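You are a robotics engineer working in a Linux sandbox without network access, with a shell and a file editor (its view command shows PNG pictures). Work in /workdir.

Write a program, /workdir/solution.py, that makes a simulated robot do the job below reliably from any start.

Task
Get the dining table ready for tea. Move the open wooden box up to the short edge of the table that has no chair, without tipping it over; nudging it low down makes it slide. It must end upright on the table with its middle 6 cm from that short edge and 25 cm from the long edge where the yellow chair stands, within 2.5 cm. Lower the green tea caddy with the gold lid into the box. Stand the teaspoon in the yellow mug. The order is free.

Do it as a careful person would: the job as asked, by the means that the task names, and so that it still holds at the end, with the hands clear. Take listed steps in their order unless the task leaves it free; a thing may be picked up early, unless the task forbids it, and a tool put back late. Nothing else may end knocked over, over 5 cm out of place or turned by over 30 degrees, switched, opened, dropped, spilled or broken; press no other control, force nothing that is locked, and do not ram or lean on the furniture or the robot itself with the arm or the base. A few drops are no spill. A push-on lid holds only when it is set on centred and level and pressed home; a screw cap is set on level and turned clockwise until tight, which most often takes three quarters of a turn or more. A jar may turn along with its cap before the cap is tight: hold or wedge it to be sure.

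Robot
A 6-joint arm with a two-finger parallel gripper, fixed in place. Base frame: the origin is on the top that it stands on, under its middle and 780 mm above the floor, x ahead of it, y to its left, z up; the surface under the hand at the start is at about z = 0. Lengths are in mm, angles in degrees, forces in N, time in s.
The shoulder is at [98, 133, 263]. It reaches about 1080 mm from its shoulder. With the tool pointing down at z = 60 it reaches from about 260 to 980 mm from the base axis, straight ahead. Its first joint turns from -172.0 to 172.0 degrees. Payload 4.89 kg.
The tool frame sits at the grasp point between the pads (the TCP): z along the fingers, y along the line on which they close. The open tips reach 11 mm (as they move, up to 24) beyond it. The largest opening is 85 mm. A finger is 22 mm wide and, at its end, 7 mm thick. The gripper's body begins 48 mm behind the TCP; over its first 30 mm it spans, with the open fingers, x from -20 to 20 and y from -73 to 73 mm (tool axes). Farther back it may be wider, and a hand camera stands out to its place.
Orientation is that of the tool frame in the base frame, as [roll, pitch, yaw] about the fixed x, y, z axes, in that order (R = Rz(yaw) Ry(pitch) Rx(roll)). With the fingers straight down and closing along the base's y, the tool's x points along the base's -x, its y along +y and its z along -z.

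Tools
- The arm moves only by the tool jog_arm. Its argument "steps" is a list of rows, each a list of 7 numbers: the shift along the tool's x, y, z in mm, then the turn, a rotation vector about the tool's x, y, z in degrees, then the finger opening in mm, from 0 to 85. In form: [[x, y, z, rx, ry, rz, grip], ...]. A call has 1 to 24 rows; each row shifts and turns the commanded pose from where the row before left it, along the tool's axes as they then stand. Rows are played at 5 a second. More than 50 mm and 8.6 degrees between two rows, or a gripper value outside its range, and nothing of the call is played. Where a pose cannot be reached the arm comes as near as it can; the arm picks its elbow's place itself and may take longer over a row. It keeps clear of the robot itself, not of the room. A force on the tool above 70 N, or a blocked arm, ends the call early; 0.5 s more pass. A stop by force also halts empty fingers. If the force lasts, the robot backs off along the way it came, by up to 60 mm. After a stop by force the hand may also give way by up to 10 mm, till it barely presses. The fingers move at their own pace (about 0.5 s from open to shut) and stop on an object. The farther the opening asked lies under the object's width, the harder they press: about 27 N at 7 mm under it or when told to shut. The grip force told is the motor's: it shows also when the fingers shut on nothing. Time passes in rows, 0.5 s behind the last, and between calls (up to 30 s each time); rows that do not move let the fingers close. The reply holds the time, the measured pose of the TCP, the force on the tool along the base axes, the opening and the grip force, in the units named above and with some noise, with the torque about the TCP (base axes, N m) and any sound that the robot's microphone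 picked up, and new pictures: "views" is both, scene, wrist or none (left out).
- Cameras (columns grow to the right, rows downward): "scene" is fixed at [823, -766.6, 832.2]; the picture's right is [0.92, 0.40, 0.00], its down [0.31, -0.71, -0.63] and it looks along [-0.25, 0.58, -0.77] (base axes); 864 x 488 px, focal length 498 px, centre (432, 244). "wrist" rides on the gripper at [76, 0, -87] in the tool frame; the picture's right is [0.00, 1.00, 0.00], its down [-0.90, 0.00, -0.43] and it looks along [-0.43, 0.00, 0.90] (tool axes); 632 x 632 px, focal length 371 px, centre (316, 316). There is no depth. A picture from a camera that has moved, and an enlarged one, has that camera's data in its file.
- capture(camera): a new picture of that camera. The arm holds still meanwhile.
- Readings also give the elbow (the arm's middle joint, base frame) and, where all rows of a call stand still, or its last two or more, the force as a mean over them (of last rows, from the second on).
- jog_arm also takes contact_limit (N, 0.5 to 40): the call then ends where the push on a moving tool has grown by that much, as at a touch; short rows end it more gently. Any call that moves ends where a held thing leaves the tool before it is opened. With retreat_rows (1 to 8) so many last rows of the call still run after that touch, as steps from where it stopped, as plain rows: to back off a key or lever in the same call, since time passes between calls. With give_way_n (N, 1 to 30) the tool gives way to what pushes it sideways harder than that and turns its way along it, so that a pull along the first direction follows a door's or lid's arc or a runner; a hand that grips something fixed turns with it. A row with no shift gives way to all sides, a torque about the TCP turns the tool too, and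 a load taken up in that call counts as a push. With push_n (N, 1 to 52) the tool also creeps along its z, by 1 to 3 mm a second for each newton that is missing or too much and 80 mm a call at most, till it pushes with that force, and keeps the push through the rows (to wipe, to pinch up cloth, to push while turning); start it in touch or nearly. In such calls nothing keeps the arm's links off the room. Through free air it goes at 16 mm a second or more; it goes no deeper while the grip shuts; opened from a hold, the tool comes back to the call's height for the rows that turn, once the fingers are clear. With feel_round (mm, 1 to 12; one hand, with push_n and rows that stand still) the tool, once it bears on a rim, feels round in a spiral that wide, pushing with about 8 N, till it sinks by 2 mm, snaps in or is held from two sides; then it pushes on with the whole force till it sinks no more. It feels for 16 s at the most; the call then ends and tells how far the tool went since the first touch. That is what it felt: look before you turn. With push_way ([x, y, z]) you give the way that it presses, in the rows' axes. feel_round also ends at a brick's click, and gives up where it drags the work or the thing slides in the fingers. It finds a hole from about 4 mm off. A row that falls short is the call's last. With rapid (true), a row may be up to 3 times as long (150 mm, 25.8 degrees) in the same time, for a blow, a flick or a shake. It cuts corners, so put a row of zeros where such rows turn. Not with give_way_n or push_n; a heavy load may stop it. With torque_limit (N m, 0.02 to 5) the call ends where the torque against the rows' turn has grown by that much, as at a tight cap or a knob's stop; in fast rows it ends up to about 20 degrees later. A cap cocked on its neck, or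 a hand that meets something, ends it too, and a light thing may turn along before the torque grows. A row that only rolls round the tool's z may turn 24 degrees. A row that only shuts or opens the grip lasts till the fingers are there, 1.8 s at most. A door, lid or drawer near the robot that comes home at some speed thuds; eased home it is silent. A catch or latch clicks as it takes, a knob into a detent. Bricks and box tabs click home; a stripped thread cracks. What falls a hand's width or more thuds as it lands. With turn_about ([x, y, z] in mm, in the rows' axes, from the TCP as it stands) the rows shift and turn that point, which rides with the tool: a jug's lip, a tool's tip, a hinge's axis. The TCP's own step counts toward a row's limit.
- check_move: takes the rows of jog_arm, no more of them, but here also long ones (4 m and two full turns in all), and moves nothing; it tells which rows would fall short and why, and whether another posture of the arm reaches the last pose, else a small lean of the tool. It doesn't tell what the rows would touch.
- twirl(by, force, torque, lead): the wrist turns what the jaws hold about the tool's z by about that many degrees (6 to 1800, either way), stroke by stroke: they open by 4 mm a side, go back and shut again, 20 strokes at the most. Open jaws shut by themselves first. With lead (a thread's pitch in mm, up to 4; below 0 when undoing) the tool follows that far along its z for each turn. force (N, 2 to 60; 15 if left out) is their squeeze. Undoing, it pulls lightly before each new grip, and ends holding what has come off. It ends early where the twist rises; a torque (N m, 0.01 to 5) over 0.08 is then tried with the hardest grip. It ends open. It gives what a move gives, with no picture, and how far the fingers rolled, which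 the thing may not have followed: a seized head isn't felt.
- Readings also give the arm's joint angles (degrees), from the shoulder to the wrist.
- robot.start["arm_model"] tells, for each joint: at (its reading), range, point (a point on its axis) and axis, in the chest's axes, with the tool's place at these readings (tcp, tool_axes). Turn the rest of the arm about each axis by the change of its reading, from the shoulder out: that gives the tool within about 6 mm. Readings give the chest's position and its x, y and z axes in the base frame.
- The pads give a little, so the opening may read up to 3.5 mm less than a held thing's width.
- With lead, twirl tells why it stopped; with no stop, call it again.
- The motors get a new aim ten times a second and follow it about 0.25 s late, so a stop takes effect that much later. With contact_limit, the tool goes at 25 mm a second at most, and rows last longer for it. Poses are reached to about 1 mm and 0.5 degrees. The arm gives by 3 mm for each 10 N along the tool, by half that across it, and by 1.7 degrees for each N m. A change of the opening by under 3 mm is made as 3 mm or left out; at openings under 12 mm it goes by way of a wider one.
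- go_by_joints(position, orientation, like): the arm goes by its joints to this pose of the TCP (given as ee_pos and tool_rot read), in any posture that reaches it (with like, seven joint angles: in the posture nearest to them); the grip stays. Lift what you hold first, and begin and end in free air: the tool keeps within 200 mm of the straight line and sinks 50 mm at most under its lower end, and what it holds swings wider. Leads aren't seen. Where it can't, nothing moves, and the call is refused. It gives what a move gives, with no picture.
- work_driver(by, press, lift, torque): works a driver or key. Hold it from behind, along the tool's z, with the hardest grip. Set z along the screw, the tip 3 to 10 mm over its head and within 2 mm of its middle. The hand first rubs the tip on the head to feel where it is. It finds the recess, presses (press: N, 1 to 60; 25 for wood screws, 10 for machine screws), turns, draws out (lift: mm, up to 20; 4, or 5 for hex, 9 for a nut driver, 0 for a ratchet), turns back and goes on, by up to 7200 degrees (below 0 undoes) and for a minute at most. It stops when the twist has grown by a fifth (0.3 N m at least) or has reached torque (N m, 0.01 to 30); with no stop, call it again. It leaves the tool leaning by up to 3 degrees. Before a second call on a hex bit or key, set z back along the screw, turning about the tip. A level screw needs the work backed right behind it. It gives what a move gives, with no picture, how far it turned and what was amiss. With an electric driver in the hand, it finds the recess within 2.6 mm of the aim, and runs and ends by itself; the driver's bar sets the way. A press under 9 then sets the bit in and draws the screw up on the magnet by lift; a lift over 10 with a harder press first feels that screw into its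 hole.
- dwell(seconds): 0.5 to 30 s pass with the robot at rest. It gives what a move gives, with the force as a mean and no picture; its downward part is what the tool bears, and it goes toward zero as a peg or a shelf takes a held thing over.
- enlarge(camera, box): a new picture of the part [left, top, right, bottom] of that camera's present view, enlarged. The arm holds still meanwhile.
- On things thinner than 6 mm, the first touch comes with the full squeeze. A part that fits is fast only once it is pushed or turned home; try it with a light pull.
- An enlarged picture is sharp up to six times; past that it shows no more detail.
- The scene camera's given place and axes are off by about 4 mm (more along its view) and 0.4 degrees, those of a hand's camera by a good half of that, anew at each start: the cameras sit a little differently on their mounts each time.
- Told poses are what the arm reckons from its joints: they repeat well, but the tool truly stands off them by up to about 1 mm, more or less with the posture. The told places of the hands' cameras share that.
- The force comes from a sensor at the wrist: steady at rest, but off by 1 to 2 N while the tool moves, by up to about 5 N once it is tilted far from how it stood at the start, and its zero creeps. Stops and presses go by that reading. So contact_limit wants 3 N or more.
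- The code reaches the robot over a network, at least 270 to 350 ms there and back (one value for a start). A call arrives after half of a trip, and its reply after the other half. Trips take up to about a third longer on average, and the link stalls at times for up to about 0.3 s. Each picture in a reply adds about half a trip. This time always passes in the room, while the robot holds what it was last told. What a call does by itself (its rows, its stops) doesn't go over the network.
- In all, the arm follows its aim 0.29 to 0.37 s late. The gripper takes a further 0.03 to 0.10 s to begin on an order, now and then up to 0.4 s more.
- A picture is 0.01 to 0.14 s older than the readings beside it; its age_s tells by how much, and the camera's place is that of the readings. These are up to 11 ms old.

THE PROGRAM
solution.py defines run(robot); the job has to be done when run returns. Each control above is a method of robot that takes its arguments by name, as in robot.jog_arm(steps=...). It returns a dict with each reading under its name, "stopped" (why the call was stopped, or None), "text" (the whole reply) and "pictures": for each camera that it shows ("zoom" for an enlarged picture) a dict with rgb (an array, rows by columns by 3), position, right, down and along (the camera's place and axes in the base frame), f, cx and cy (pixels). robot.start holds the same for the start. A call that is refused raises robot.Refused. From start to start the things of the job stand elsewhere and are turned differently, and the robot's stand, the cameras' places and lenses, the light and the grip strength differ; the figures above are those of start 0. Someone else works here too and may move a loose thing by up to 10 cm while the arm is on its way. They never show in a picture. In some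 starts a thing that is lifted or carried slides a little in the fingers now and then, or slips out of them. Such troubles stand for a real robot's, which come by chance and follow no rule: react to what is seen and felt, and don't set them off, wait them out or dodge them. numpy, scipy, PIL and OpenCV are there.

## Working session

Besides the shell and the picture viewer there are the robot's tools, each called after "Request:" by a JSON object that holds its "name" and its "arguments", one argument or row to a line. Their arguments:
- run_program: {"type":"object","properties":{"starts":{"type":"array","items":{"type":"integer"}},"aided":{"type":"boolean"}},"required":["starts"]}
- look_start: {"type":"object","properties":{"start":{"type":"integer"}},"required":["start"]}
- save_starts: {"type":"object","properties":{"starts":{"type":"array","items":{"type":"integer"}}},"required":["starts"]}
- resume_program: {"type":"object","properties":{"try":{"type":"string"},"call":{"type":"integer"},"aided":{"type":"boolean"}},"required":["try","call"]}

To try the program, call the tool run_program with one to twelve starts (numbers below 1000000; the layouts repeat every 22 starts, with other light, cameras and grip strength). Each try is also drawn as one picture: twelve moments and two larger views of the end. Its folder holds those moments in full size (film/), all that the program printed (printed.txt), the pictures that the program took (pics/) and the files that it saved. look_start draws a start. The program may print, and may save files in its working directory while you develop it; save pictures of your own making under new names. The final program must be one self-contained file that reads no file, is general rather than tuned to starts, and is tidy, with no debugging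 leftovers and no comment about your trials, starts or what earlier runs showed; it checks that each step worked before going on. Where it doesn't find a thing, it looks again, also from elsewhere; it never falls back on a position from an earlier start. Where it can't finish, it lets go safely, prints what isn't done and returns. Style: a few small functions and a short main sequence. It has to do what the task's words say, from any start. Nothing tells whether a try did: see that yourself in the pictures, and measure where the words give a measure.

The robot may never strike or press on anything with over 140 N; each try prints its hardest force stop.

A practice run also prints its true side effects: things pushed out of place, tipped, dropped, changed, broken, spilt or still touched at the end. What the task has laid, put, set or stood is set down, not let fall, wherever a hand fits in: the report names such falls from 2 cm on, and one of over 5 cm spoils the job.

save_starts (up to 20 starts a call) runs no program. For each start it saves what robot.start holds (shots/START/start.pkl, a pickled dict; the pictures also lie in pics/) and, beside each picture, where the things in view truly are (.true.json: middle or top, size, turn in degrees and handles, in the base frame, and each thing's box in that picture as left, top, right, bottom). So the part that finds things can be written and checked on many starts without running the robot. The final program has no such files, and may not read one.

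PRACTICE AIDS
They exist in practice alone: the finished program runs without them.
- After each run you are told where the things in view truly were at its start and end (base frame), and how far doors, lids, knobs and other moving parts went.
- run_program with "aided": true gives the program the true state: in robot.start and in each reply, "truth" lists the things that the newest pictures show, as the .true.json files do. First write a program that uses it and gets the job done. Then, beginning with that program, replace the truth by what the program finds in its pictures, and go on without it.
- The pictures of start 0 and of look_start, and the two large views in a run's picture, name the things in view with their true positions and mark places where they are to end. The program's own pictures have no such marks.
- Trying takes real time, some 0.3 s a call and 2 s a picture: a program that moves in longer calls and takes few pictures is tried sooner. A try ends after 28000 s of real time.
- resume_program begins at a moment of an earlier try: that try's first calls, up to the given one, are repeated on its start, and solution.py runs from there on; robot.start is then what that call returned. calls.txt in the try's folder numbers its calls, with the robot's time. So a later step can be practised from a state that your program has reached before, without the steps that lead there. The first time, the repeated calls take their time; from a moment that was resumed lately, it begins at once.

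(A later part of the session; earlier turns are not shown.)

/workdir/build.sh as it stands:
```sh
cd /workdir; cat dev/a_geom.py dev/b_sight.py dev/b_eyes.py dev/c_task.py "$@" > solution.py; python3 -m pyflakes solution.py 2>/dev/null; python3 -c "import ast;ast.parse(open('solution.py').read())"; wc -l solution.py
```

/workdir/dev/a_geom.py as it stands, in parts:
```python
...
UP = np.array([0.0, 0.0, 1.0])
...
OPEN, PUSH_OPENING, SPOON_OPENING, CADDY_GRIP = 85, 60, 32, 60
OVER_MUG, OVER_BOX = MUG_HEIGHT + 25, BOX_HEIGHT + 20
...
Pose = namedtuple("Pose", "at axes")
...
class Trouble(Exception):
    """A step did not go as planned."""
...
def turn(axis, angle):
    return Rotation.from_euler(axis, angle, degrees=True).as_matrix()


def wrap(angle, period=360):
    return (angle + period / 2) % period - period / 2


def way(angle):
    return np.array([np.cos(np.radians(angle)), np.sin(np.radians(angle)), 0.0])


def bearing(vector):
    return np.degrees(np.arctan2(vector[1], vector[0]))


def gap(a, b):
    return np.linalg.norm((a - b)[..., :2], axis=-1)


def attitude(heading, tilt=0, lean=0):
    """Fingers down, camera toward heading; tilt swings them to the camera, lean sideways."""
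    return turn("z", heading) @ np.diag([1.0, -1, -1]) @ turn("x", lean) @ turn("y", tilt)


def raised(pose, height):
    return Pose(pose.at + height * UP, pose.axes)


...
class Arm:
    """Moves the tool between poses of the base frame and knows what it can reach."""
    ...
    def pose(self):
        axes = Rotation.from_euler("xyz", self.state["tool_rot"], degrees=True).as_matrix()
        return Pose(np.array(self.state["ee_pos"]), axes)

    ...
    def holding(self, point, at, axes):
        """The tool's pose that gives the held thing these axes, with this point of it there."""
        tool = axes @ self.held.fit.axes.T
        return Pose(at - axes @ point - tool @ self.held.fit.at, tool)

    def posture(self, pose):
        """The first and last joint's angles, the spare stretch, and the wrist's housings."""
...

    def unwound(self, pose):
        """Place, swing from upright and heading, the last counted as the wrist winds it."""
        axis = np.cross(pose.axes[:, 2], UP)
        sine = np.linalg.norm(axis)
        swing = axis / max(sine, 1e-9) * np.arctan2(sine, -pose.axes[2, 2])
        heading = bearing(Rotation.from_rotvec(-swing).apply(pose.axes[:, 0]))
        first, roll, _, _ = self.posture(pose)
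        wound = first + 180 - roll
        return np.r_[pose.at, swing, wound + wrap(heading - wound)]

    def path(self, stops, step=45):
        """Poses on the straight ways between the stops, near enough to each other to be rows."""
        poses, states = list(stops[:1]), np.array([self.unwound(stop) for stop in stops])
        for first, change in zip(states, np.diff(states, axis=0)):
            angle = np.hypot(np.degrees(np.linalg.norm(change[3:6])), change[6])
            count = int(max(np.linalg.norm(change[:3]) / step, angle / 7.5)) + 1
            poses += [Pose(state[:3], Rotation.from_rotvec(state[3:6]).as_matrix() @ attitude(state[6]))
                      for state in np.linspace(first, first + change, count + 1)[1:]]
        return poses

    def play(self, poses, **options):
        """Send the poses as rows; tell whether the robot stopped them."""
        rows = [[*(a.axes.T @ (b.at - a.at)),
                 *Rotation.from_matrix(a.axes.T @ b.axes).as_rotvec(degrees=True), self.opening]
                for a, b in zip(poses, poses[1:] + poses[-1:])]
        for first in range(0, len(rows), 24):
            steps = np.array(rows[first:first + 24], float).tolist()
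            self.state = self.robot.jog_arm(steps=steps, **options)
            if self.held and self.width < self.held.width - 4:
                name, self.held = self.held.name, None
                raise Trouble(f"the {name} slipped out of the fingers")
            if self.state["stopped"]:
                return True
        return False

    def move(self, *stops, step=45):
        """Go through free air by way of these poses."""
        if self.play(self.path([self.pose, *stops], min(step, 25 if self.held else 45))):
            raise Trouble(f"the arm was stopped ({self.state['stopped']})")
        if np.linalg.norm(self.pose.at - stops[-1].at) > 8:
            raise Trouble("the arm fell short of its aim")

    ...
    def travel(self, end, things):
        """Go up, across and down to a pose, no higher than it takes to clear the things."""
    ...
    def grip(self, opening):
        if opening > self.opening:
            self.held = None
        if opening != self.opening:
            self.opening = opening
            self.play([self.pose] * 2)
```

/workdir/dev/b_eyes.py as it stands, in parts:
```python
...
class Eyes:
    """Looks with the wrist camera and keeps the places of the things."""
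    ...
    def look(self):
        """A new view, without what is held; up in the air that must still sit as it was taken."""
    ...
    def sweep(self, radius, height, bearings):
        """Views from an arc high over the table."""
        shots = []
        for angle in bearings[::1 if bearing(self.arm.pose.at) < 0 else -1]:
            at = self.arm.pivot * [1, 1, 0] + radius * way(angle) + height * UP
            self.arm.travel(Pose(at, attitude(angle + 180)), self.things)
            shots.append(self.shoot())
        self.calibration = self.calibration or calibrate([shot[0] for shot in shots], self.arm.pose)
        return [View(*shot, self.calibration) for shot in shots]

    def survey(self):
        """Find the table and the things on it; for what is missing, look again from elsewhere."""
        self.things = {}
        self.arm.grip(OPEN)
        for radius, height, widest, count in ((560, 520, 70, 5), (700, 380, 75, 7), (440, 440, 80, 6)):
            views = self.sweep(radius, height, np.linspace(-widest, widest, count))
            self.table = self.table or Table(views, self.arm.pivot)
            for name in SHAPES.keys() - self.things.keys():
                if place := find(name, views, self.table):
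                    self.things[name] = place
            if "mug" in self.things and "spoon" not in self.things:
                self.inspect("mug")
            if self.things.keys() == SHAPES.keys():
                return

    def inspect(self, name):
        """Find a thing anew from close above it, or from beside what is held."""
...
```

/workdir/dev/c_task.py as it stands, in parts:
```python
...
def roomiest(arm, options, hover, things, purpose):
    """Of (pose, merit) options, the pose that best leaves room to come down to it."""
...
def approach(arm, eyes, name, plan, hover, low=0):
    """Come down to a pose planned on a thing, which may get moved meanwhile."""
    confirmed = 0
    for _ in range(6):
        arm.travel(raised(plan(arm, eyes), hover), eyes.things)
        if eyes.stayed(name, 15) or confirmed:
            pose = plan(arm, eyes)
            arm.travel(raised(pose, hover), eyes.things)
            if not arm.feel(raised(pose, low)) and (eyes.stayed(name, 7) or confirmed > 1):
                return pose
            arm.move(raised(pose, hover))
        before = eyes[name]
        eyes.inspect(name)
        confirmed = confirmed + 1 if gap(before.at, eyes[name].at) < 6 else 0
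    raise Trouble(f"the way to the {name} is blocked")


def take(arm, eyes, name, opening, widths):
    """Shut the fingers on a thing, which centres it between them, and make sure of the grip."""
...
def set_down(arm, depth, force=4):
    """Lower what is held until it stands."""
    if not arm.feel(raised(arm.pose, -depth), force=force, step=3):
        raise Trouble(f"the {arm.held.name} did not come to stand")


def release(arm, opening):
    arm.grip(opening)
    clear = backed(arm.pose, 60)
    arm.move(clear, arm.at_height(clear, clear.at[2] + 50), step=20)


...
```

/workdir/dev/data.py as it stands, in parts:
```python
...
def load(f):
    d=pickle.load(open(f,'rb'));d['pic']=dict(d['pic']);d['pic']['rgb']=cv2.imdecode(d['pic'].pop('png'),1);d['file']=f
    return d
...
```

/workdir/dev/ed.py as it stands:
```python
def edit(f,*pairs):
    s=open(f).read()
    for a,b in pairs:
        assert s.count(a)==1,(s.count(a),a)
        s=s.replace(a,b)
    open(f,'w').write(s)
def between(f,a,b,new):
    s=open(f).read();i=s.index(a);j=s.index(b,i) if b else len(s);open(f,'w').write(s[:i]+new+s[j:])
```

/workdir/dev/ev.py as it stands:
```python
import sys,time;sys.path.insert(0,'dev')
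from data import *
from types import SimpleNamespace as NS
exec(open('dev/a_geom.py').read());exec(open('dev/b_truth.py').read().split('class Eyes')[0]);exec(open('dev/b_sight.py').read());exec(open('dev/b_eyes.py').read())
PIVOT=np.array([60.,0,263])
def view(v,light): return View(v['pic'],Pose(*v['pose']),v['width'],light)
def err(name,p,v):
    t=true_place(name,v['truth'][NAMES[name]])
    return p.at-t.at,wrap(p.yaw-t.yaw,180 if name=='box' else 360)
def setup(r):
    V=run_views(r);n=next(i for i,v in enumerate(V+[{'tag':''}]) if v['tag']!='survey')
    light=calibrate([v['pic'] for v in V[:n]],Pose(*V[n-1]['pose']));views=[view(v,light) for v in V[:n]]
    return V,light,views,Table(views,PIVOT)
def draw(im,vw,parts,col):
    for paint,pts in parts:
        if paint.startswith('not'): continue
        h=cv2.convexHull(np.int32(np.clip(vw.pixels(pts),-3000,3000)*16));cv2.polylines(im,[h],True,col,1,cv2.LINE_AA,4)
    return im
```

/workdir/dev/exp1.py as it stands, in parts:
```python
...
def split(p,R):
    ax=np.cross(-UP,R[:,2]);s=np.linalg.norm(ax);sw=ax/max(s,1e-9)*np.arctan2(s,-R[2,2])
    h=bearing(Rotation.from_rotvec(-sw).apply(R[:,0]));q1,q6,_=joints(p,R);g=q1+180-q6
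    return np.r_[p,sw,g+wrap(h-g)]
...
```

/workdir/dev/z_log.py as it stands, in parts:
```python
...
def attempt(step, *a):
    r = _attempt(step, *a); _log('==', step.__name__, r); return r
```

```bash
cd /workdir && cat dev/exp6.py dev/z_log.py dev/ed.py; ls runs | tail -12; cat runs/$(ls runs | tail -1)/printed.txt | head -30
```

```text
def run(robot):
    arm = Arm(robot)
    print(robot.start['ee_pos'], robot.start['joint angles'], robot.start['arm_model']['range'])
    for a in (-80, 0, 80):
        end = Pose(arm.pivot * [1, 1, 0] + 440 * way(a) + 440 * UP, attitude(a + 180))
        if not attempt(arm.travel, end, {}): print(arm.state['text'][:700])


import pickle, sys
_L = open('log.txt', 'w')
_n = [0]
_T = {}
def _log(*a): print(*a, file=_L, flush=True)
def _dev_shoot(self):
    r = self.robot.capture(camera='wrist'); _n[0] += 1
    if not _T: _T.update({t['name']: t for t in self.robot.start.get('truth', [])})
    old = dict(_T); _T.update({t['name']: t for t in r.get('truth', [])})
    ch = [f"[{k.split()[-1]} {t['centre']} y{t.get('yaw')} t{t.get('tilt')}]" for k, t in _T.items() if k in old and 'centre' in t and np.abs(np.subtract(t['centre'], old[k]['centre'])).max() > 2]
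    pic = dict(r['pictures']['wrist']); rgb = pic.pop('rgb'); pic['png'] = cv2.imencode('.jpg', rgb, [1, 98])[1]
    f = sys._getframe(1); tags = []
    while f and f.f_code.co_name != 'run':
        tags.append(f.f_code.co_name + (' ' + str(f.f_locals['name']) if f.f_code.co_name in ('inspect', 'stayed') else '')); f = f.f_back
    tags = [t for t in tags if t not in ('look', 'sweep', 'attempt', 'new')]
    h = self.arm.held
    pickle.dump(dict(pic=pic, truth=dict(_T), tag=(tags + [''])[0], pose=tuple(self.arm.pose), width=self.arm.width, held=h and (h.name, h.shape.state, tuple(h.fit)), known={k: (v.at, v.yaw, v.shape.state) for k, v in self.things.items()}), open(f'v{_n[0]:02d}.pkl', 'wb'))
    _log(f"v{_n[0]:02d}", '<'.join(tags[:1] + tags[-1:]), round(self.arm.state['clock']), np.round(self.arm.state['ee_pos']).astype(int), self.arm.width, *ch)
    return r['pictures']['wrist'], self.arm.pose, self.arm.width
Eyes.shoot = _dev_shoot
def _wrap(owner, name, fmt):
    old = owner[name] if isinstance(owner, dict) else getattr(owner, name)
    def new(*a, **k):
        r = old(*a, **k); _log('   ', name, fmt(a, k, r)); return r
    if isinstance(owner, dict): owner[name] = new
    else: setattr(owner, name, new)
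_p = lambda p: p and f"{p.at[:2].round(1)} {wrap(p.yaw):.1f} {p.shape.state}"
_wrap(globals(), 'find', lambda a, k, r: f"{a[0]} {_p(r)} {r and round(share(*agreement(a[1], r)), 2)}")
_wrap(Eyes, 'stayed', lambda a, k, r: f"{r} {_p(a[0].things[a[1]])}")
_wrap(globals(), 'floor_pattern', lambda a, k, r: f"{r:.3f}")
_wrap(Arm, 'feel', lambda a, k, r: f"{r} left {(a[0].pose.at - a[-1].at).round(1)} F{a[0].state['contact_force']} w{a[0].width}")
_attempt = attempt
def attempt(step, *a):
    r = _attempt(step, *a); _log('==', step.__name__, r); return r
def edit(f,*pairs):
    s=open(f).read()
    for a,b in pairs:
        assert s.count(a)==1,(s.count(a),a)
        s=s.replace(a,b)
    open(f,'w').write(s)
def between(f,a,b,new):
    s=open(f).read();i=s.index(a);j=s.index(b,i) if b else len(s);open(f,'w').write(s[:i]+new+s[j:])
016_start15
016_start21
016_start7
017_start1
017_start15
017_start7
017_start9
018_start0
018_start12
018_start2
018_start8
019_start12
[525.3, -150.7, 376.2] [-33.9, -2.1, 0.0, 102.4, 100.3, 90.0, -33.9] [[-170.0, 170.0], [-95.0, 112.0], [0.0, 0.0], [2.0, 164.0], [-66.0, 273.0], [-170.0, 170.0], [-175.0, 175.0]]
Trouble: the arm fell short of its aim.
clock: 10.6
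ee_pos: [256.1, 290.1, 441.4]
tool_rot: [-179.8, 0.1, -126.4]
contact_force: [-0.6, -0.1, -0.3]
wrist_torque: [0.02, -0.1, 0.0]
grip_width: 85.1
finger_force: 0.0
joint angles: [33.6, -23.3, 0.0, 108.9, 85.8, 90.2, -20.0]
elbow: [-84.0, -87.0, 653.1]
out of reach, approached as far as the arm can: row 10 (row 10: the arm would meet the robot's body; short by 11.0 mm and 2.0 degrees)
joints allow a turn about the tool's z of: [190.0, -150.0]
chest position: [0.0, -0.0, 263.0]
chest axes: [[1.0, 0.0001, 0.0], [-0.0001, 1.0, 0.0], [0.0, 0.0, 1.0]]
```

```bash
cd /workdir && cat > dev/exp7.py <<'EOF'

def run(robot):
    import re
    arm = Arm(robot)
    print(robot.start['ee_pos'], arm.pivot)
    first = True
    for z in (60, 200, 330, 440, 520):
      for a in (-70, -30, 0, 30, 70):
        out = []
        for h in (180, 90, 270):
            poses = [arm.pose] + [Pose(arm.pivot * [1, 1, 0] + r * way(a) + z * UP, attitude(a + h)) for r in range(560, 180, -20)]
            rows = [[*(p.axes.T @ (b.at - p.at)), *Rotation.from_matrix(p.axes.T @ b.axes).as_rotvec(degrees=True), 85] for p, b in zip(poses, poses[1:])]
            try:
                t = robot.check_move(steps=np.array(rows).tolist())['text']
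            except robot.Refused as e:
                t = 'refused ' + str(e)
            if first and 'row' in t: print(t[:500]); first = False
            m = re.search(r'rows? (\d+)', t)
            w = re.search(r'row \d+: ([^;]*)', t)
            out.append((560 - 20 * (int(m.group(1)) - 1), w and w.group(1)[-14:]) if m else None)
        print(z, a, out)
EOF
sh build.sh dev/exp7.py
```

```text
983 solution.py
```

Request:
{"name": "run_program", "arguments": {
  "starts": [12],
  "aided": true
}}

```text
start 12: the program ran to its end; ended at 23 s after 75 calls; force stops 0; side effects: none; picture: runs/020_start12/film.png
truly, at the start (base frame, mm): wooden tea box middle [697.0, -374.0, 43.0], turned -45.0 degrees; dining table top [329.0, 110.0, 0.0], turned -46.0 degrees; green tea caddy middle [393.0, -230.0, 48.0], turned -32.0 degrees; teaspoon middle [927.0, -167.0, 6.0], turned -102.0 degrees; yellow mug middle [848.0, -27.0, 46.0], turned -45.0 degrees; green tea caddy lid middle [392.0, -230.0, 100.0], turned to -0.0 degrees (shut 0.0, open 110.0)
truly, at the end (base frame, mm): wooden tea box middle [697.0, -374.0, 43.0], turned -45.0 degrees; dining table top [329.0, 110.0, 0.0], turned -46.0 degrees; green tea caddy middle [393.0, -230.0, 48.0], turned -32.0 degrees; teaspoon middle [927.0, -167.0, 6.0], turned -102.0 degrees; yellow mug middle [848.0, -27.0, 46.0], turned -45.0 degrees; green tea caddy lid middle [392.0, -230.0, 100.0], turned to -0.0 degrees (shut 0.0, open 110.0)
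truly, parts that move: green tea caddy lid turns from 0 (shut) to 110 (open) degrees: -0 at the start, -0 to -0 on the way, -0 at the end
[525.3, -150.7, 376.2] [ 60.   0. 263.]
would fall short: row 16, 17, 18, 19 (row 16: the arm would meet the robot's body; short by 16.0 mm and 0.0 degrees; no clear posture reaches the last pose from here)
60 -70 [(260, "e robot's body"), (300, "e robot's body"), (300, "e robot's body")]
60 -30 [(260, "e robot's body"), (260, "e robot's body"), (260, "e robot's body")]
60 0 [(260, "e robot's body"), (260, "e robot's body"), (260, "e robot's body")]
60 30 [(260, "e robot's body"), (260, "e robot's body"), (260, "e robot's body")]
60 70 [(260, "e robot's body"), (260, "e robot's body"), (260, "e robot's body")]
200 -70 [None, None, None]
200 -30 [None, None, None]
200 0 [None, None, None]
200 30 [None, None, None]
200 70 [(300, "e robot's body"), (300, "e robot's body"), (300, "e robot's body")]
330 -70 [None, None, None]
330 -30 [None, None, None]
330 0 [None, None, None]
330 30 [None, None, None]
330 70 [(360, "e robot's body"), (360, "e robot's body"), (360, "e robot's body")]
440 -70 [None, None, None]
440 -30 [None, None, None]
440 0 [None, None, None]
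440 30 [None, None, None]
440 70 [(380, "e robot's body"), (380, "e robot's body"), (380, "e robot's body")]
520 -70 [None, None, None]
520 -30 [None, None, None]
520 0 [None, None, None]
520 30 [None, None, None]
520 70 [(380, "e robot's body"), (380, "e robot's body"), (380, "e robot's body")]
```

```bash
cd /workdir && cat dev/data.py dev/pl.py | head -70; python3 - <<'EOF'
import json,glob,numpy as np,pickle
for s in range(22):
    d=pickle.load(open(f'/workdir/shots/{s}/start.pkl','rb'))
    f=glob.glob(f'/workdir/shots/{s}/pics/*scene.true.json')[0]
    T=json.load(open(f)); T=T if isinstance(T,list) else T.get('things',T)
    piv=np.array(d['arm_model']['point'][0])+d['chest position']
    o=[]
    for t in T:
        if 'centre' in t and 'lid' not in t['name']:
            v=np.array(t['centre'])[:2]-piv[:2]; o.append(f"{t['name'].split()[-1]} r{np.hypot(*v):.0f} b{np.degrees(np.arctan2(v[1],v[0])):.0f}")
    print(s,piv.round(),sorted(o))
EOF
```

```text
import glob,pickle,cv2,numpy as np,os
def load(f):
    d=pickle.load(open(f,'rb'));d['pic']=dict(d['pic']);d['pic']['rgb']=cv2.imdecode(d['pic'].pop('png'),1);d['file']=f
    return d
def run_views(run): return [load(f) for f in sorted(glob.glob(f'{run}/v*.pkl'))]
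RUNS=sorted(glob.glob('runs/007_start*')+glob.glob('runs/008_start*'))
def tile(ims,cols,w):
    ims=[cv2.resize(i,(w,round(i.shape[0]*w/i.shape[1])),interpolation=cv2.INTER_AREA if i.shape[1]>w else cv2.INTER_CUBIC) for i in ims]
    h=max(i.shape[0] for i in ims)
    ims=[np.pad(i,((0,h-i.shape[0]),(0,0),(0,0))) for i in ims]
    while len(ims)%cols: ims.append(np.zeros_like(ims[0]))
    return np.vstack([np.hstack(ims[i:i+cols]) for i in range(0,len(ims),cols)])
def save(name,rgb): cv2.imwrite(name,rgb[...,::-1])
exec(open('dev/ev.py').read());exec(open('dev/c_task.py').read())
def arm_for(s): return Arm(NS(start=pickle.load(open(f'shots/{s}/start.pkl','rb'))))
if __name__=='__main__':
    arm=arm_for(21);V,light,views,table=setup('runs/015_start21')
    print(table.goal, arm.pivot, arm.stretch)
    th={'caddy':Place(np.array([362,-569,0.]),149.5),'mug':Place(np.array([905,-82,0.]),-44),'spoon':Place(np.array([700,-316,0.]),-166)}
    box=Place(np.array([688.5,-597.8,0]),43.7)
    for side in (0,180,90,270):
        m=(table.goal.at-box.at)@way(box.yaw+side);p=plan_push(arm,box,table.goal,side,th);print(side,m,p[0],arm.leeway(p[1]),arm.leeway(p[2]),arm.posture(p[1])[:3],arm.posture(p[2])[:3])
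    for s in range(22):
        a=arm_for(s);t=__import__('json').load(open(sorted(glob.glob(f'shots/{s}/pics/*scene*.true.json'))[0]))
        t={x['name']:x for x in (t if isinstance(t,list) else t['things'])}
        g=np.array(t['yellow mug']['centre'][:2])+[-233,-489]+ (turn('z',-46.4)@[-6.5,-8,0])[:2]
        print(s,g.round(),round(np.linalg.norm(g-a.pivot[:2])),[np.round(t[NAMES[n]]['centre'][:2]) for n in NAMES])
0 [ 60.  -0. 263.] ['box r742 b-45', 'caddy r531 b-39', 'coaster r239 b5', 'mug r794 b-7', 'teaspoon r859 b-25']
1 [ 60.   0. 263.] ['box r726 b-43', 'caddy r535 b-62', 'mug r724 b-8', 'teaspoon r563 b-38']
2 [ 60.   0. 263.] ['box r734 b-40', 'caddy r579 b-56', 'mug r755 b-5', 'teaspoon r787 b-24']
3 [ 60.   0. 263.] ['box r675 b-54', 'caddy r551 b-64', 'mug r755 b-5', 'teaspoon r596 b-27']
4 [ 60.  -0. 263.] ['box r693 b-36', 'caddy r646 b-62', 'mug r794 b-7', 'teaspoon r884 b-21']
5 [ 60.   0. 263.] ['box r532 b-34', 'caddy r669 b-58', 'mug r788 b-2', 'teaspoon r760 b-22']
6 [ 60.  -0. 263.] ['box r723 b-53', 'caddy r640 b-67', 'coaster r274 b-3', 'mug r834 b-9', 'teaspoon r793 b-32']
7 [ 60.   0. 263.] ['box r786 b-42', 'caddy r618 b-63', 'mug r794 b-7', 'teaspoon r732 b-23']
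8 [ 60.  -0. 263.] ['box r674 b-29', 'caddy r495 b-49', 'mug r755 b-5', 'teaspoon r913 b-9']
9 [ 60.  -0. 263.] ['box r632 b-43', 'caddy r636 b-58', 'mug r825 b-4', 'teaspoon r549 b-17']
10 [ 60.   0. 263.] ['box r790 b-37', 'caddy r593 b-66', 'mug r794 b-7', 'teaspoon r697 b-23']
11 [ 60.   0. 263.] ['box r649 b-25', 'caddy r492 b-36', 'coaster r279 b11', 'mug r826 b-4', 'teaspoon r829 b-28']
12 [ 60.   0. 263.] ['box r739 b-30', 'caddy r405 b-35', 'mug r788 b-2', 'teaspoon r883 b-11']
13 [ 60.   0. 263.] ['box r757 b-51', 'caddy r622 b-53', 'mug r825 b-4', 'teaspoon r615 b-18']
14 [ 60.   0. 263.] ['box r613 b-39', 'caddy r832 b-59', 'coaster r273 b-3', 'mug r834 b-9', 'teaspoon r591 b-12']
15 [ 60.  -0. 263.] ['box r503 b-18', 'caddy r526 b-64', 'mug r788 b-2', 'teaspoon r850 b-21']
16 [ 60.   0. 263.] ['box r685 b-36', 'caddy r646 b-72', 'mug r763 b-10', 'teaspoon r535 b-23']
17 [ 60.   0. 263.] ['box r797 b-31', 'caddy r612 b-68', 'mug r755 b-5', 'teaspoon r502 b-26']
18 [ 60.   0. 263.] ['box r692 b-44', 'caddy r472 b-35', 'mug r826 b-4', 'teaspoon r740 b-23']
19 [ 60.  -0. 263.] ['box r745 b-46', 'caddy r618 b-47', 'mug r764 b-10', 'teaspoon r612 b-34']
20 [ 60.  -0. 263.] ['box r524 b-29', 'caddy r743 b-63', 'mug r794 b-7', 'teaspoon r825 b-22']
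21 [ 60.  -0. 263.] ['box r908 b-29', 'caddy r645 b-62', 'mug r863 b-7', 'teaspoon r748 b-20']
```

```bash
cd /workdir && python3 - <<'EOF'
exec(open('dev/ed.py').read())
between('dev/a_geom.py','    def unwound(self, pose):','    def play(self','''    def unwound(self, pose):
        """Radius, bearing, height, swing from upright, and heading as the wrist winds it."""
        axis = np.cross(pose.axes[:, 2], UP)
        sine = np.linalg.norm(axis)
        swing = axis / max(sine, 1e-9) * np.arctan2(sine, -pose.axes[2, 2])
        heading = bearing(Rotation.from_rotvec(-swing).apply(pose.axes[:, 0]))
        first, roll, _, _ = self.posture(pose)
        wound = first + 180 - roll
        return np.r_[gap(pose.at, self.pivot), bearing(pose.at - self.pivot), pose.at[2],
                     swing, wound + wrap(heading - wound)]

    def around(self, radius, angle, height):
        return self.pivot * [1, 1, 0] + radius * way(angle) + height * UP

    def path(self, stops, step=45):
        """Poses from stop to stop, on arcs around the base, near enough to each other to be rows."""
        poses, states = list(stops[:1]), np.array([self.unwound(stop) for stop in stops])
        for first, last in zip(states, states[1:]):
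            change = last - first
            length = np.linalg.norm(change[:3] * [1, np.radians(max(first[0], last[0])), 1])
            angle = np.hypot(np.degrees(np.linalg.norm(change[3:6])), change[6])
            poses += [Pose(self.around(*state[:3]),
                           Rotation.from_rotvec(state[3:6]).as_matrix() @ attitude(state[6]))
                      for state in np.linspace(first, last, int(max(length / step, angle / 7.5)) + 2)[1:]]
        return poses

''')
edit('dev/b_eyes.py',('''            at = self.arm.pivot * [1, 1, 0] + radius * way(angle) + height * UP
            self.arm.travel(Pose(at, attitude(angle + 180)), self.things)
''','''            self.arm.travel(Pose(self.arm.around(radius, angle, height), attitude(angle + 180)), self.things)
'''),('(440, 440, 80, 6)','(460, 440, 70, 6)'),('< 0.028','< 0.025'))
edit('dev/c_task.py',('''        confirmed = confirmed + 1 if gap(before.at, eyes[name].at) < 6 else 0
''','''        confirmed = confirmed + 1 if gap(before.at, eyes[name].at) < 6 else 0
        if confirmed > 2:
            break
'''))
EOF
sh build.sh dev/z_log.py; cat dev/exp5.py
```

```text
1005 solution.py


def run(robot):
    arm = Arm(robot); eyes = Eyes(robot, arm)
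    eyes.survey()
    eyes.inspect("caddy"); c = eyes["caddy"]
    k = int(abs(c.at[0]) / 10) % 4
    arm.grip(0)
    d = way(c.yaw + 90 * k)
    ax = attitude(bearing(arm.pivot - c.at))
    print("topple", k, c.at, c.yaw)
    arm.travel(Pose(c.at - 75 * d + 108 * UP, ax), {"c": c._replace(shape=STOOD_SPOON)} if 0 else {})  if 0 else None
    arm.travel(Pose(c.at - 80 * d + 170 * UP, ax), eyes.things)
    arm.move(Pose(c.at - 80 * d + 108 * UP, ax))
    arm.feel(Pose(c.at + 30 * d + 108 * UP, ax), force=20)
    arm.move(raised(arm.pose, 120))
    attempt(eyes.sweep, 440, 440, np.linspace(-80, 80, 3))
    eyes.survey()
    if not attempt(lower_caddy, arm, eyes): attempt(let_go, arm, eyes)
```

Request:
{"name": "run_program", "arguments": {
  "starts": [7,9,19,20],
  "aided": true
}}

```text
start 7: the program ran to its end; ended at 387 s after 165 calls; force stops 0; side effects: none; picture: runs/021_start7/film.png
truly, at the start (base frame, mm): wooden tea box middle [644.0, -526.0, 43.0], turned -45.0 degrees; dining table top [329.0, 39.0, 0.0], turned -46.0 degrees; green tea caddy middle [343.0, -549.0, 48.0], turned -86.0 degrees; teaspoon middle [733.0, -288.0, 6.0], turned -17.0 degrees; yellow mug middle [848.0, -98.0, 46.0], turned -45.0 degrees; green tea caddy lid middle [343.0, -550.0, 100.0], turned to -0.0 degrees (shut 0.0, open 110.0)
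truly, at the end (base frame, mm): wooden tea box middle [601.0, -582.0, 43.0], turned -46.0 degrees; dining table top [329.0, 39.0, 0.0], turned -46.0 degrees; green tea caddy middle [602.0, -580.0, 54.0], turned -136.0 degrees; teaspoon middle [853.0, -86.0, 65.0], turned 84.0 degrees; yellow mug middle [848.0, -98.0, 46.0], turned -45.0 degrees
truly, parts that move: green tea caddy lid turns from 0 (shut) to 110 (open) degrees: -0 at the start, -0 to 1 on the way, -0 at the end
Trouble: the spoon slipped out of the fingers.
Trouble: the spoon slipped out of the fingers.
The table is ready for tea.

start 9: the program ran to its end; ended at 302 s after 130 calls; force stops 0; side effects: none; picture: runs/021_start9/film.png
truly, at the start (base frame, mm): wooden tea box middle [524.0, -430.0, 43.0], turned -45.0 degrees; dining table top [364.0, 74.0, 0.0], turned -46.0 degrees; green tea caddy middle [394.0, -541.0, 48.0], turned -121.0 degrees; teaspoon middle [584.0, -164.0, 6.0], turned 20.0 degrees; yellow mug middle [883.0, -62.0, 46.0], turned -45.0 degrees
truly, at the end (base frame, mm): wooden tea box middle [638.0, -550.0, 43.0], turned -47.0 degrees; dining table top [364.0, 74.0, 0.0], turned -46.0 degrees; green tea caddy middle [637.0, -551.0, 54.0], turned -137.0 degrees; teaspoon middle [889.0, -50.0, 65.0], turned 85.0 degrees; yellow mug middle [883.0, -62.0, 46.0], turned -45.0 degrees
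truly, parts that move: green tea caddy lid turns from 0 (shut) to 110 (open) degrees: -0 at the start, -0 to 0.1 on the way, -0 at the end
Trouble: the spoon slipped out of the fingers.
The table is ready for tea.

start 19: the program ran to its end; ended at 206 s after 91 calls; force stops 0; side effects: none; picture: runs/021_start19/film.png
truly, at the start (base frame, mm): wooden tea box middle [582.0, -532.0, 43.0], turned -45.0 degrees; dining table top [293.0, 4.0, 0.0], turned -47.0 degrees; green tea caddy middle [480.0, -453.0, 48.0], turned 53.0 degrees; teaspoon middle [567.0, -343.0, 6.0], turned 114.0 degrees; yellow mug middle [812.0, -133.0, 46.0], turned -45.0 degrees; green tea caddy lid middle [481.0, -453.0, 100.0], turned to -0.0 degrees (shut 0.0, open 110.0)
truly, at the end (base frame, mm): wooden tea box middle [570.0, -624.0, 43.0], turned -47.0 degrees; dining table top [293.0, 4.0, 0.0], turned -47.0 degrees; teaspoon middle [814.0, -120.0, 63.0], turned 82.0 degrees; yellow mug middle [812.0, -133.0, 46.0], turned -45.0 degrees
truly, parts that move: green tea caddy lid turns from 0 (shut) to 110 (open) degrees: -0 at the start, -0 to 0.1 on the way, -0 at the end
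The table is ready for tea.

start 20: the program ran to its end; ended at 228 s after 92 calls; force stops 0; side effects: none; picture: runs/021_start20/film.png
truly, at the start (base frame, mm): wooden tea box middle [517.0, -257.0, 43.0], turned -45.0 degrees; dining table top [329.0, 39.0, 0.0], turned -47.0 degrees; green tea caddy middle [395.0, -663.0, 48.0], turned -132.0 degrees; teaspoon middle [827.0, -304.0, 6.0], turned -6.0 degrees; yellow mug middle [848.0, -98.0, 46.0], turned -45.0 degrees; green tea caddy lid middle [394.0, -663.0, 100.0], turned to -0.0 degrees (shut 0.0, open 110.0)
truly, at the end (base frame, mm): wooden tea box middle [606.0, -586.0, 43.0], turned -46.0 degrees; dining table top [329.0, 39.0, 0.0], turned -47.0 degrees; green tea caddy middle [606.0, -583.0, 54.0], turned -135.0 degrees; teaspoon middle [848.0, -84.0, 62.0], turned 82.0 degrees; yellow mug middle [848.0, -98.0, 46.0], turned -45.0 degrees
truly, parts that move: green tea caddy lid turns from 0 (shut) to 110 (open) degrees: -0 at the start, -0 to 0.7 on the way, -0 at the end
The table is ready for tea.
```

View /workdir/runs/021_start19/film.png

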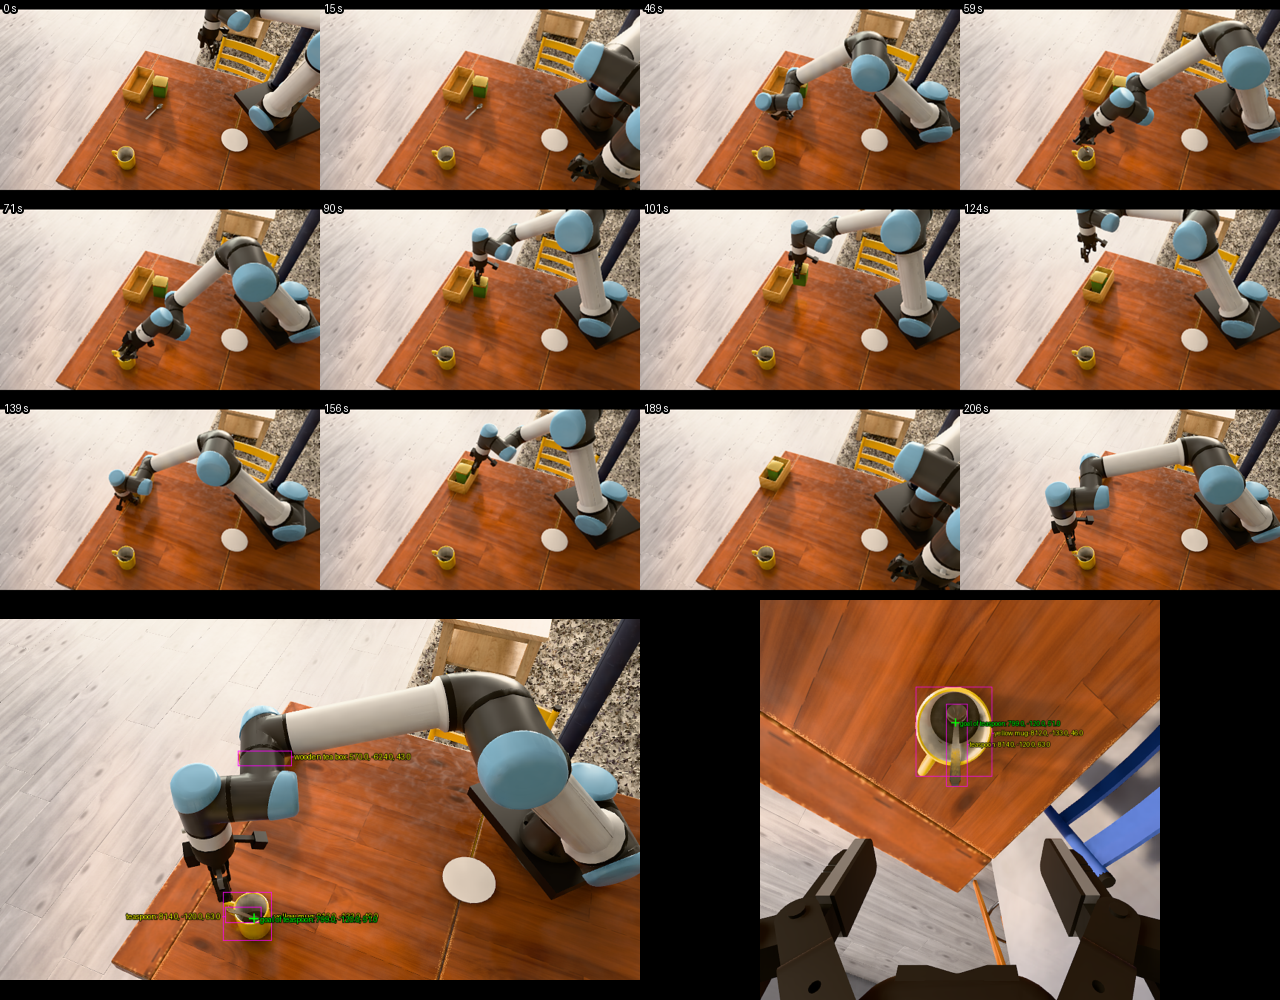

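```bash
cd /workdir && cut -c1-170 runs/021_start7/log.txt | grep -v sweep | head -90
```

```text
v01 survey<survey 3 [ 251 -526  520] 85.2
v02 survey<survey 7 [ 518 -320  520] 85.2
v03 survey<survey 11 [619   1 519] 85.2
v04 survey<survey 14 [519 321 519] 85.2
v05 survey<survey 18 [251 526 520] 85.2
    find caddy [ 339.3 -547.5] -176.7 shut 0.72
    find box [ 639.2 -521.8] -135.0 upright 0.88
    find spoon [ 729.1 -283.9] 73.4 lying 0.72
    find mug [830.1 -81. ] -46.0 upright 0.78
== survey True
v06 inspect mug<stand_spoon 33 [862 -83 262] 85.2
    find mug [832.3 -83. ] -47.2 upright 0.9
v07 stayed spoon<stand_spoon 40 [ 717 -325  135] 32.0
    stayed True [ 730.6 -284.8] 73.3 lying
    feel False left [-0.1 -1.4  0. ] F[0.4, 0.2, -0.2] w32.0
v08 stayed spoon<stand_spoon 48 [ 718 -327   39] 32.0
    stayed True [ 730.3 -285.1] 72.9 lying
    feel True left [ 0.  -0.4  5.8] F[-0.2, -0.5, 0.3] w32.0
== stand_spoon False
== let_go True
v09 survey<survey 66 [ 252 -527  520] 85.2 [teaspoon [729.0, -292.0, 6.0] y-16.0 t0]
v10 survey<survey 70 [ 519 -321  521] 85.2
v11 survey<survey 73 [620   0 520] 85.2
v12 survey<survey 77 [518 321 519] 85.2
v13 survey<survey 81 [252 527 521] 85.2
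    find caddy [ 340. -548.] -176.0 shut 0.73
    find box [ 639.3 -521.7] -135.0 upright 0.9
    find spoon [ 725.  -288.8] 74.3 lying 0.71
    find mug [830.  -80.6] -46.2 upright 0.79
== survey True
v14 inspect box<lower_caddy 96 [ 664 -542  263] 85.2
    find box [ 641.3 -524.2] 45.2 upright 0.9
v15 inspect caddy<lower_caddy 100 [ 354 -574  259] 85.2
    find caddy [ 340.2 -548.4] -175.4 shut 0.94
v16 stayed caddy<lower_caddy 105 [ 340 -549  140] 85.2
    stayed True [ 342.1 -549.4] -175.4 shut
    feel False left [ 0.5 -0.3 -0.7] F[-0.3, 0.4, 0.9] w85.2
v17 stayed caddy<lower_caddy 111 [ 343 -550   74] 85.2
    stayed True [ 343.3 -549.6] -175.6 shut
v18 lower_caddy<lower_caddy 116 [ 342 -549  179] 75.5 [caddy [343.0, -549.0, 152.0] y-86.0 t0] [lid [342.0, -549.0, 205.0] yNone tNone]
v19 stayed box<lower_caddy 121 [ 641 -523  187] 75.5 [caddy [641.0, -524.0, 160.0] y-135.0 t1] [lid [641.0, -523.0, 212.0] yNone tNone]
    stayed True [ 641.7 -524.2] 45.1 upright
    feel False left [0.2 0.2 0. ] F[-0.2, 0.8, -1.3] w75.2
v20 stayed box<lower_caddy 127 [ 642 -524  116] 75.2 [caddy [644.0, -525.0, 88.0] y-135.0 t2] [lid [642.0, -524.0, 141.0] yNone tNone]
    stayed True [ 642.9 -523.9] 44.9 upright
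    feel True left [ 0.3  0.1 11.8] F[-0.2, 0.2, -1.1] w75.2
v21 inspect caddy<lower_caddy 137 [ 664 -545  260] 85.2 [caddy [645.0, -525.0, 54.0] y-135.0 t0] [lid [644.0, -524.0, 106.0] yNone tNone]
    find caddy [ 643.2 -523.8] 134.9 shut 0.98
== lower_caddy True
v22 inspect box<slide_box 140 [ 666 -544  260] 85.2
    find box [ 641.4 -524.1] 45.1 upright 0.66
v23 stayed box<slide_box 147 [ 734 -432  144] 60.5
    stayed True [ 640.9 -524.5] 44.8 upright
    feel False left [ 0.1  0.2 -1.1] F[-0.2, 0.0, 0.5] w60.5
v24 stayed box<slide_box 155 [ 733 -433   32] 60.5
    stayed True [ 642.  -523.5] 44.9 upright
    feel False left [ 0.3 -0.5 -0.4] F[0.5, 1.6, 1.0] w60.5
v25 inspect box<slide_box 167 [ 614 -596  260] 60.5 [box [595.0, -577.0, 43.0] y-46.0 t0] [caddy [597.0, -575.0, 54.0] y-136.0 t0] [lid [596.0, -575.0, 106.0] yNone tNone
    find box [ 592.  -575.5] 44.1 upright 0.64
v26 stayed box<slide_box 170 [ 532 -514  143] 60.5
    stayed True [ 593.6 -576.6] 44.3 upright
    feel False left [-0.3  0.1  0.3] F[0.0, 0.9, -0.3] w60.5
v27 stayed box<slide_box 178 [ 534 -516   33] 60.5
    stayed True [ 593.2 -575.9] 44.0 upright
    feel False left [ 0.4  0.1 -0.1] F[-1.0, 0.8, 0.6] w60.5
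v28 inspect box<slide_box 187 [ 622 -605  260] 60.5 [box [601.0, -582.0, 43.0] y-46.0 t0] [caddy [602.0, -580.0, 54.0] y-136.0 t0] [lid [602.0, -580.0, 106.0] yNone tNone
    find box [ 598.  -581.2] 43.9 upright 0.61
== slide_box True
v29 survey<survey 193 [ 252 -526  520] 85.2
v30 survey<survey 197 [ 518 -321  520] 85.2
v31 survey<survey 200 [620   1 521] 85.2
v32 survey<survey 204 [518 321 519] 85.2
v33 survey<survey 208 [252 526 521] 85.2
    find caddy [ 605.3 -579.8] 130.8 shut 0.63
    find box [ 596.8 -578.3] 43.8 upright 0.65
    find spoon [ 724.7 -288.8] 74.7 lying 0.7
    find mug [830.3 -80.5] -47.3 upright 0.72
== survey True
v34 inspect mug<stand_spoon 222 [862 -83 260] 85.2
    find mug [832.4 -83.3] -46.3 upright 0.89
v35 stayed spoon<stand_spoon 228 [ 711 -333  135] 32.0
    stayed True [ 726.5 -288.8] 74.9 lying
    feel False left [0.4 0.  0.5] F[0.4, -0.2, 0.0] w32.0
v36 stayed spoon<stand_spoon 236 [ 715 -334   40] 32.0
    stayed True [ 726.6 -289. ] 74.7 lying
    feel True left [0.5 0.  5.9] F[0.3, -0.1, 0.4] w32.0
== stand_spoon False
== let_go True
v37 survey<survey 254 [ 252 -526  520] 85.2 [teaspoon [725.0, -298.0, 6.0] y-16.0 t0]
v38 survey<survey 258 [ 519 -322  520] 85.2
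```

```bash
cd /workdir && cat > dev/exp8.py <<'EOF'


def spoil(arm, eyes, kind):
    eyes.inspect("box"); eyes.inspect("caddy")
    arm.grip(OPEN)
    pose = approach(arm, eyes, "caddy", plan_caddy_grip, 65)
    if kind == 0:
        take(arm, eyes, "caddy", CADDY_GRIP, (68, 80))
        held = arm.held
        arm.grip(OPEN); arm.move(raised(pose, 34)); arm.grip(CADDY_GRIP)
        arm.held = held._replace(width=60)
        arm.move(raised(arm.pose, OVER_BOX), step=15)
        for _ in range(2):
            arm.play(arm.path([arm.pose, raised(arm.pose, 60), arm.pose], 45))
        eyes.look()
    else:
        take(arm, eyes, "caddy", CADDY_GRIP, (68, 80))
        arm.move(raised(arm.pose, 70), step=15)
        opts = [(arm.holding([0, 0, 0], spot + 30 * UP, turn("z", yaw) @ turn("y", 55 * kind)), -rank)
               for rank, spot in enumerate(free_spots(arm, eyes)) for yaw in range(0, 360, 30)]
        pose = roomiest(arm, opts, 110, eyes.things, "x")
        arm.travel(raised(pose, 20), eyes.things)
        set_down(arm, 50)
        release(arm, OPEN)
        raise Trouble("toppled")


def run(robot):
    arm = Arm(robot); eyes = Eyes(robot, arm)
    eyes.survey()
    if not attempt(spoil, arm, eyes, KIND(eyes)):
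        attempt(let_go, arm, eyes)
        attempt(eyes.survey)
    for _ in range(2):
        if attempt(lower_caddy, arm, eyes): break
        attempt(let_go, arm, eyes)
        attempt(eyes.survey)
EOF
echo 'KIND = lambda eyes: 0' > /tmp/k.py; sh build.sh dev/z_log.py dev/exp8.py /tmp/k.py
```

```text
1043 solution.py
```

Request:
{"name": "run_program", "arguments": {
  "starts": [2,3],
  "aided": true
}}

```text
start 2: the program ran to its end; ended at 150 s after 67 calls; force stops 0; side effects: none; picture: runs/022_start2/film.png
truly, at the start (base frame, mm): wooden tea box middle [625.0, -469.0, 43.0], turned -45.0 degrees; dining table top [293.0, 74.0, 0.0], turned -46.0 degrees; green tea caddy middle [385.0, -479.0, 48.0], turned -128.0 degrees; teaspoon middle [782.0, -314.0, 6.0], turned -173.0 degrees; yellow mug middle [812.0, -62.0, 46.0], turned -45.0 degrees
truly, at the end (base frame, mm): wooden tea box middle [625.0, -469.0, 43.0], turned -45.0 degrees; dining table top [293.0, 74.0, 0.0], turned -46.0 degrees; green tea caddy middle [625.0, -467.0, 54.0], turned -135.0 degrees; teaspoon middle [782.0, -314.0, 6.0], turned -173.0 degrees; yellow mug middle [812.0, -62.0, 46.0], turned -45.0 degrees; green tea caddy lid middle [624.0, -467.0, 106.0], turned to -0.0 degrees (shut 0.0, open 110.0)
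truly, parts that move: green tea caddy lid turns from 0 (shut) to 110 (open) degrees: -0 at the start, -0 to 39.1 on the way, -0 at the end
Trouble: the caddy has slid in the fingers.

start 3: the program ran to its end; ended at 158 s after 67 calls; force stops 0; side effects: none; picture: runs/022_start3/film.png
truly, at the start (base frame, mm): wooden tea box middle [460.0, -544.0, 43.0], turned -45.0 degrees; dining table top [293.0, 74.0, 0.0], turned -47.0 degrees; green tea caddy middle [301.0, -496.0, 48.0], turned -10.0 degrees; teaspoon middle [589.0, -274.0, 6.0], turned -66.0 degrees; yellow mug middle [812.0, -63.0, 46.0], turned -45.0 degrees; green tea caddy lid middle [301.0, -497.0, 100.0], turned to -0.0 degrees (shut 0.0, open 110.0)
truly, at the end (base frame, mm): wooden tea box middle [460.0, -544.0, 43.0], turned -45.0 degrees; dining table top [293.0, 74.0, 0.0], turned -47.0 degrees; green tea caddy middle [462.0, -545.0, 54.0], turned 44.0 degrees; teaspoon middle [589.0, -274.0, 6.0], turned -66.0 degrees; yellow mug middle [812.0, -63.0, 46.0], turned -45.0 degrees; green tea caddy lid middle [462.0, -545.0, 106.0], turned to -0.0 degrees (shut 0.0, open 110.0)
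truly, parts that move: green tea caddy lid turns from 0 (shut) to 110 (open) degrees: -0 at the start, -0 to 38.4 on the way, -0 at the end
Trouble: the caddy has slid in the fingers.
```

```bash
cd /workdir && cut -c1-190 runs/022_start2/log.txt | grep -v "survey<" | sed -n 10,60p; cat dev/pics.py
```

```text
    stayed True [ 387.1 -480.5] 141.7 shut
    feel False left [ 0.2 -0.6 -0.6] F[-0.2, -0.5, 0.1] w85.2
v09 stayed caddy<spoil 48 [ 387 -481   74] 85.2
    stayed True [ 387.2 -480.6] 142.0 shut
v10 spoil<spoil 61 [ 387 -480  214] 76.0 [caddy [412.0, -499.0, 139.0] y-128.0 t34] [lid [385.0, -478.0, 205.0] yNone tNone]
== spoil False
    feel True left [ 0.8  0.  75. ] F[0.1, 0.3, 0.0] w76.0
    feel False left [-0.4 -0.  -1.1] F[0.6, -0.2, -1.0] w76.0
== let_go True
    find box [ 626.4 -470.9] 44.4 upright 0.93
    find spoon [ 784.9 -317.9] -82.3 lying 0.77
    find caddy [ 412.4 -450.5] 143.4 shut 0.83
    find mug [800.7 -49.5] -46.0 upright 0.9
== survey True
v16 inspect box<lower_caddy 111 [ 651 -490  263] 84.8 [lid [411.0, -449.0, 100.0] yNone tNone]
    find box [ 625.8 -469.1] 45.1 upright 0.96
v17 inspect caddy<lower_caddy 114 [ 431 -474  261] 84.8
    find caddy [ 412.7 -449.2] 141.9 shut 0.97
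v18 stayed caddy<lower_caddy 118 [ 412 -449  140] 84.8
    stayed True [ 413.7 -450.1] 142.0 shut
    feel False left [ 0.2 -0.4  0.1] F[0.3, -0.4, 0.1] w84.8
v19 stayed caddy<lower_caddy 124 [ 414 -450   75] 84.8
    stayed True [ 413.9 -450.2] 142.1 shut
v20 lower_caddy<lower_caddy 129 [ 414 -450  180] 75.6 [caddy [412.0, -449.0, 152.0] y-128.0 t0] [lid [411.0, -448.0, 205.0] yNone tNone]
v21 stayed box<lower_caddy 133 [ 626 -468  186] 75.6 [caddy [624.0, -467.0, 158.0] y-135.0 t1] [lid [624.0, -466.0, 211.0] yNone tNone]
    stayed True [ 626.6 -469.4] 44.8 upright
    feel False left [0.  0.7 0.3] F[0.5, -0.5, -1.7] w75.6
v22 stayed box<lower_caddy 139 [ 627 -469  116] 75.6 [caddy [625.0, -467.0, 88.0] y-135.0 t0] [lid [624.0, -466.0, 141.0] yNone tNone]
    stayed True [ 626.6 -469.4] 44.8 upright
    feel True left [-0.4 -0.5 10. ] F[0.3, -0.7, 0.5] w75.6
v23 inspect caddy<lower_caddy 150 [ 650 -489  261] 85.2 [caddy [625.0, -467.0, 54.0] y-135.0 t0] [lid [624.0, -467.0, 106.0] yNone tNone]
    find caddy [ 626.3 -467.2] 135.3 shut 0.99
== lower_caddy True
import sys, pickle, cv2, numpy as np
def load(p):
    d = pickle.load(open(p,'rb')); d['pic']['rgb'] = cv2.imdecode(d['pic']['png'], 1); return d
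if __name__ == '__main__':
    ims=[]
    for a in sys.argv[1:]:
        r, vs = a.split(':')
        for v in vs.split(','):
            d = load(f'/workdir/runs/{r.split("_")[0]}_start{r.split("_")[1]}/v{int(v):02d}.pkl')
            im = d['pic']['rgb'][..., ::-1].copy(); im = cv2.resize(im, (420,420), interpolation=cv2.INTER_AREA)
            cv2.putText(im, f"{r} v{v} {d['tag']}", (4,14), 0, .45, (255,255,255), 1); ims.append(im)
    while len(ims)%4 and len(ims)>4: ims.append(np.zeros_like(ims[0]))
    rows=[np.hstack(ims[i:i+4]) for i in range(0,len(ims),4)]
    cv2.imwrite('/tmp/m.png', np.vstack(rows))
```

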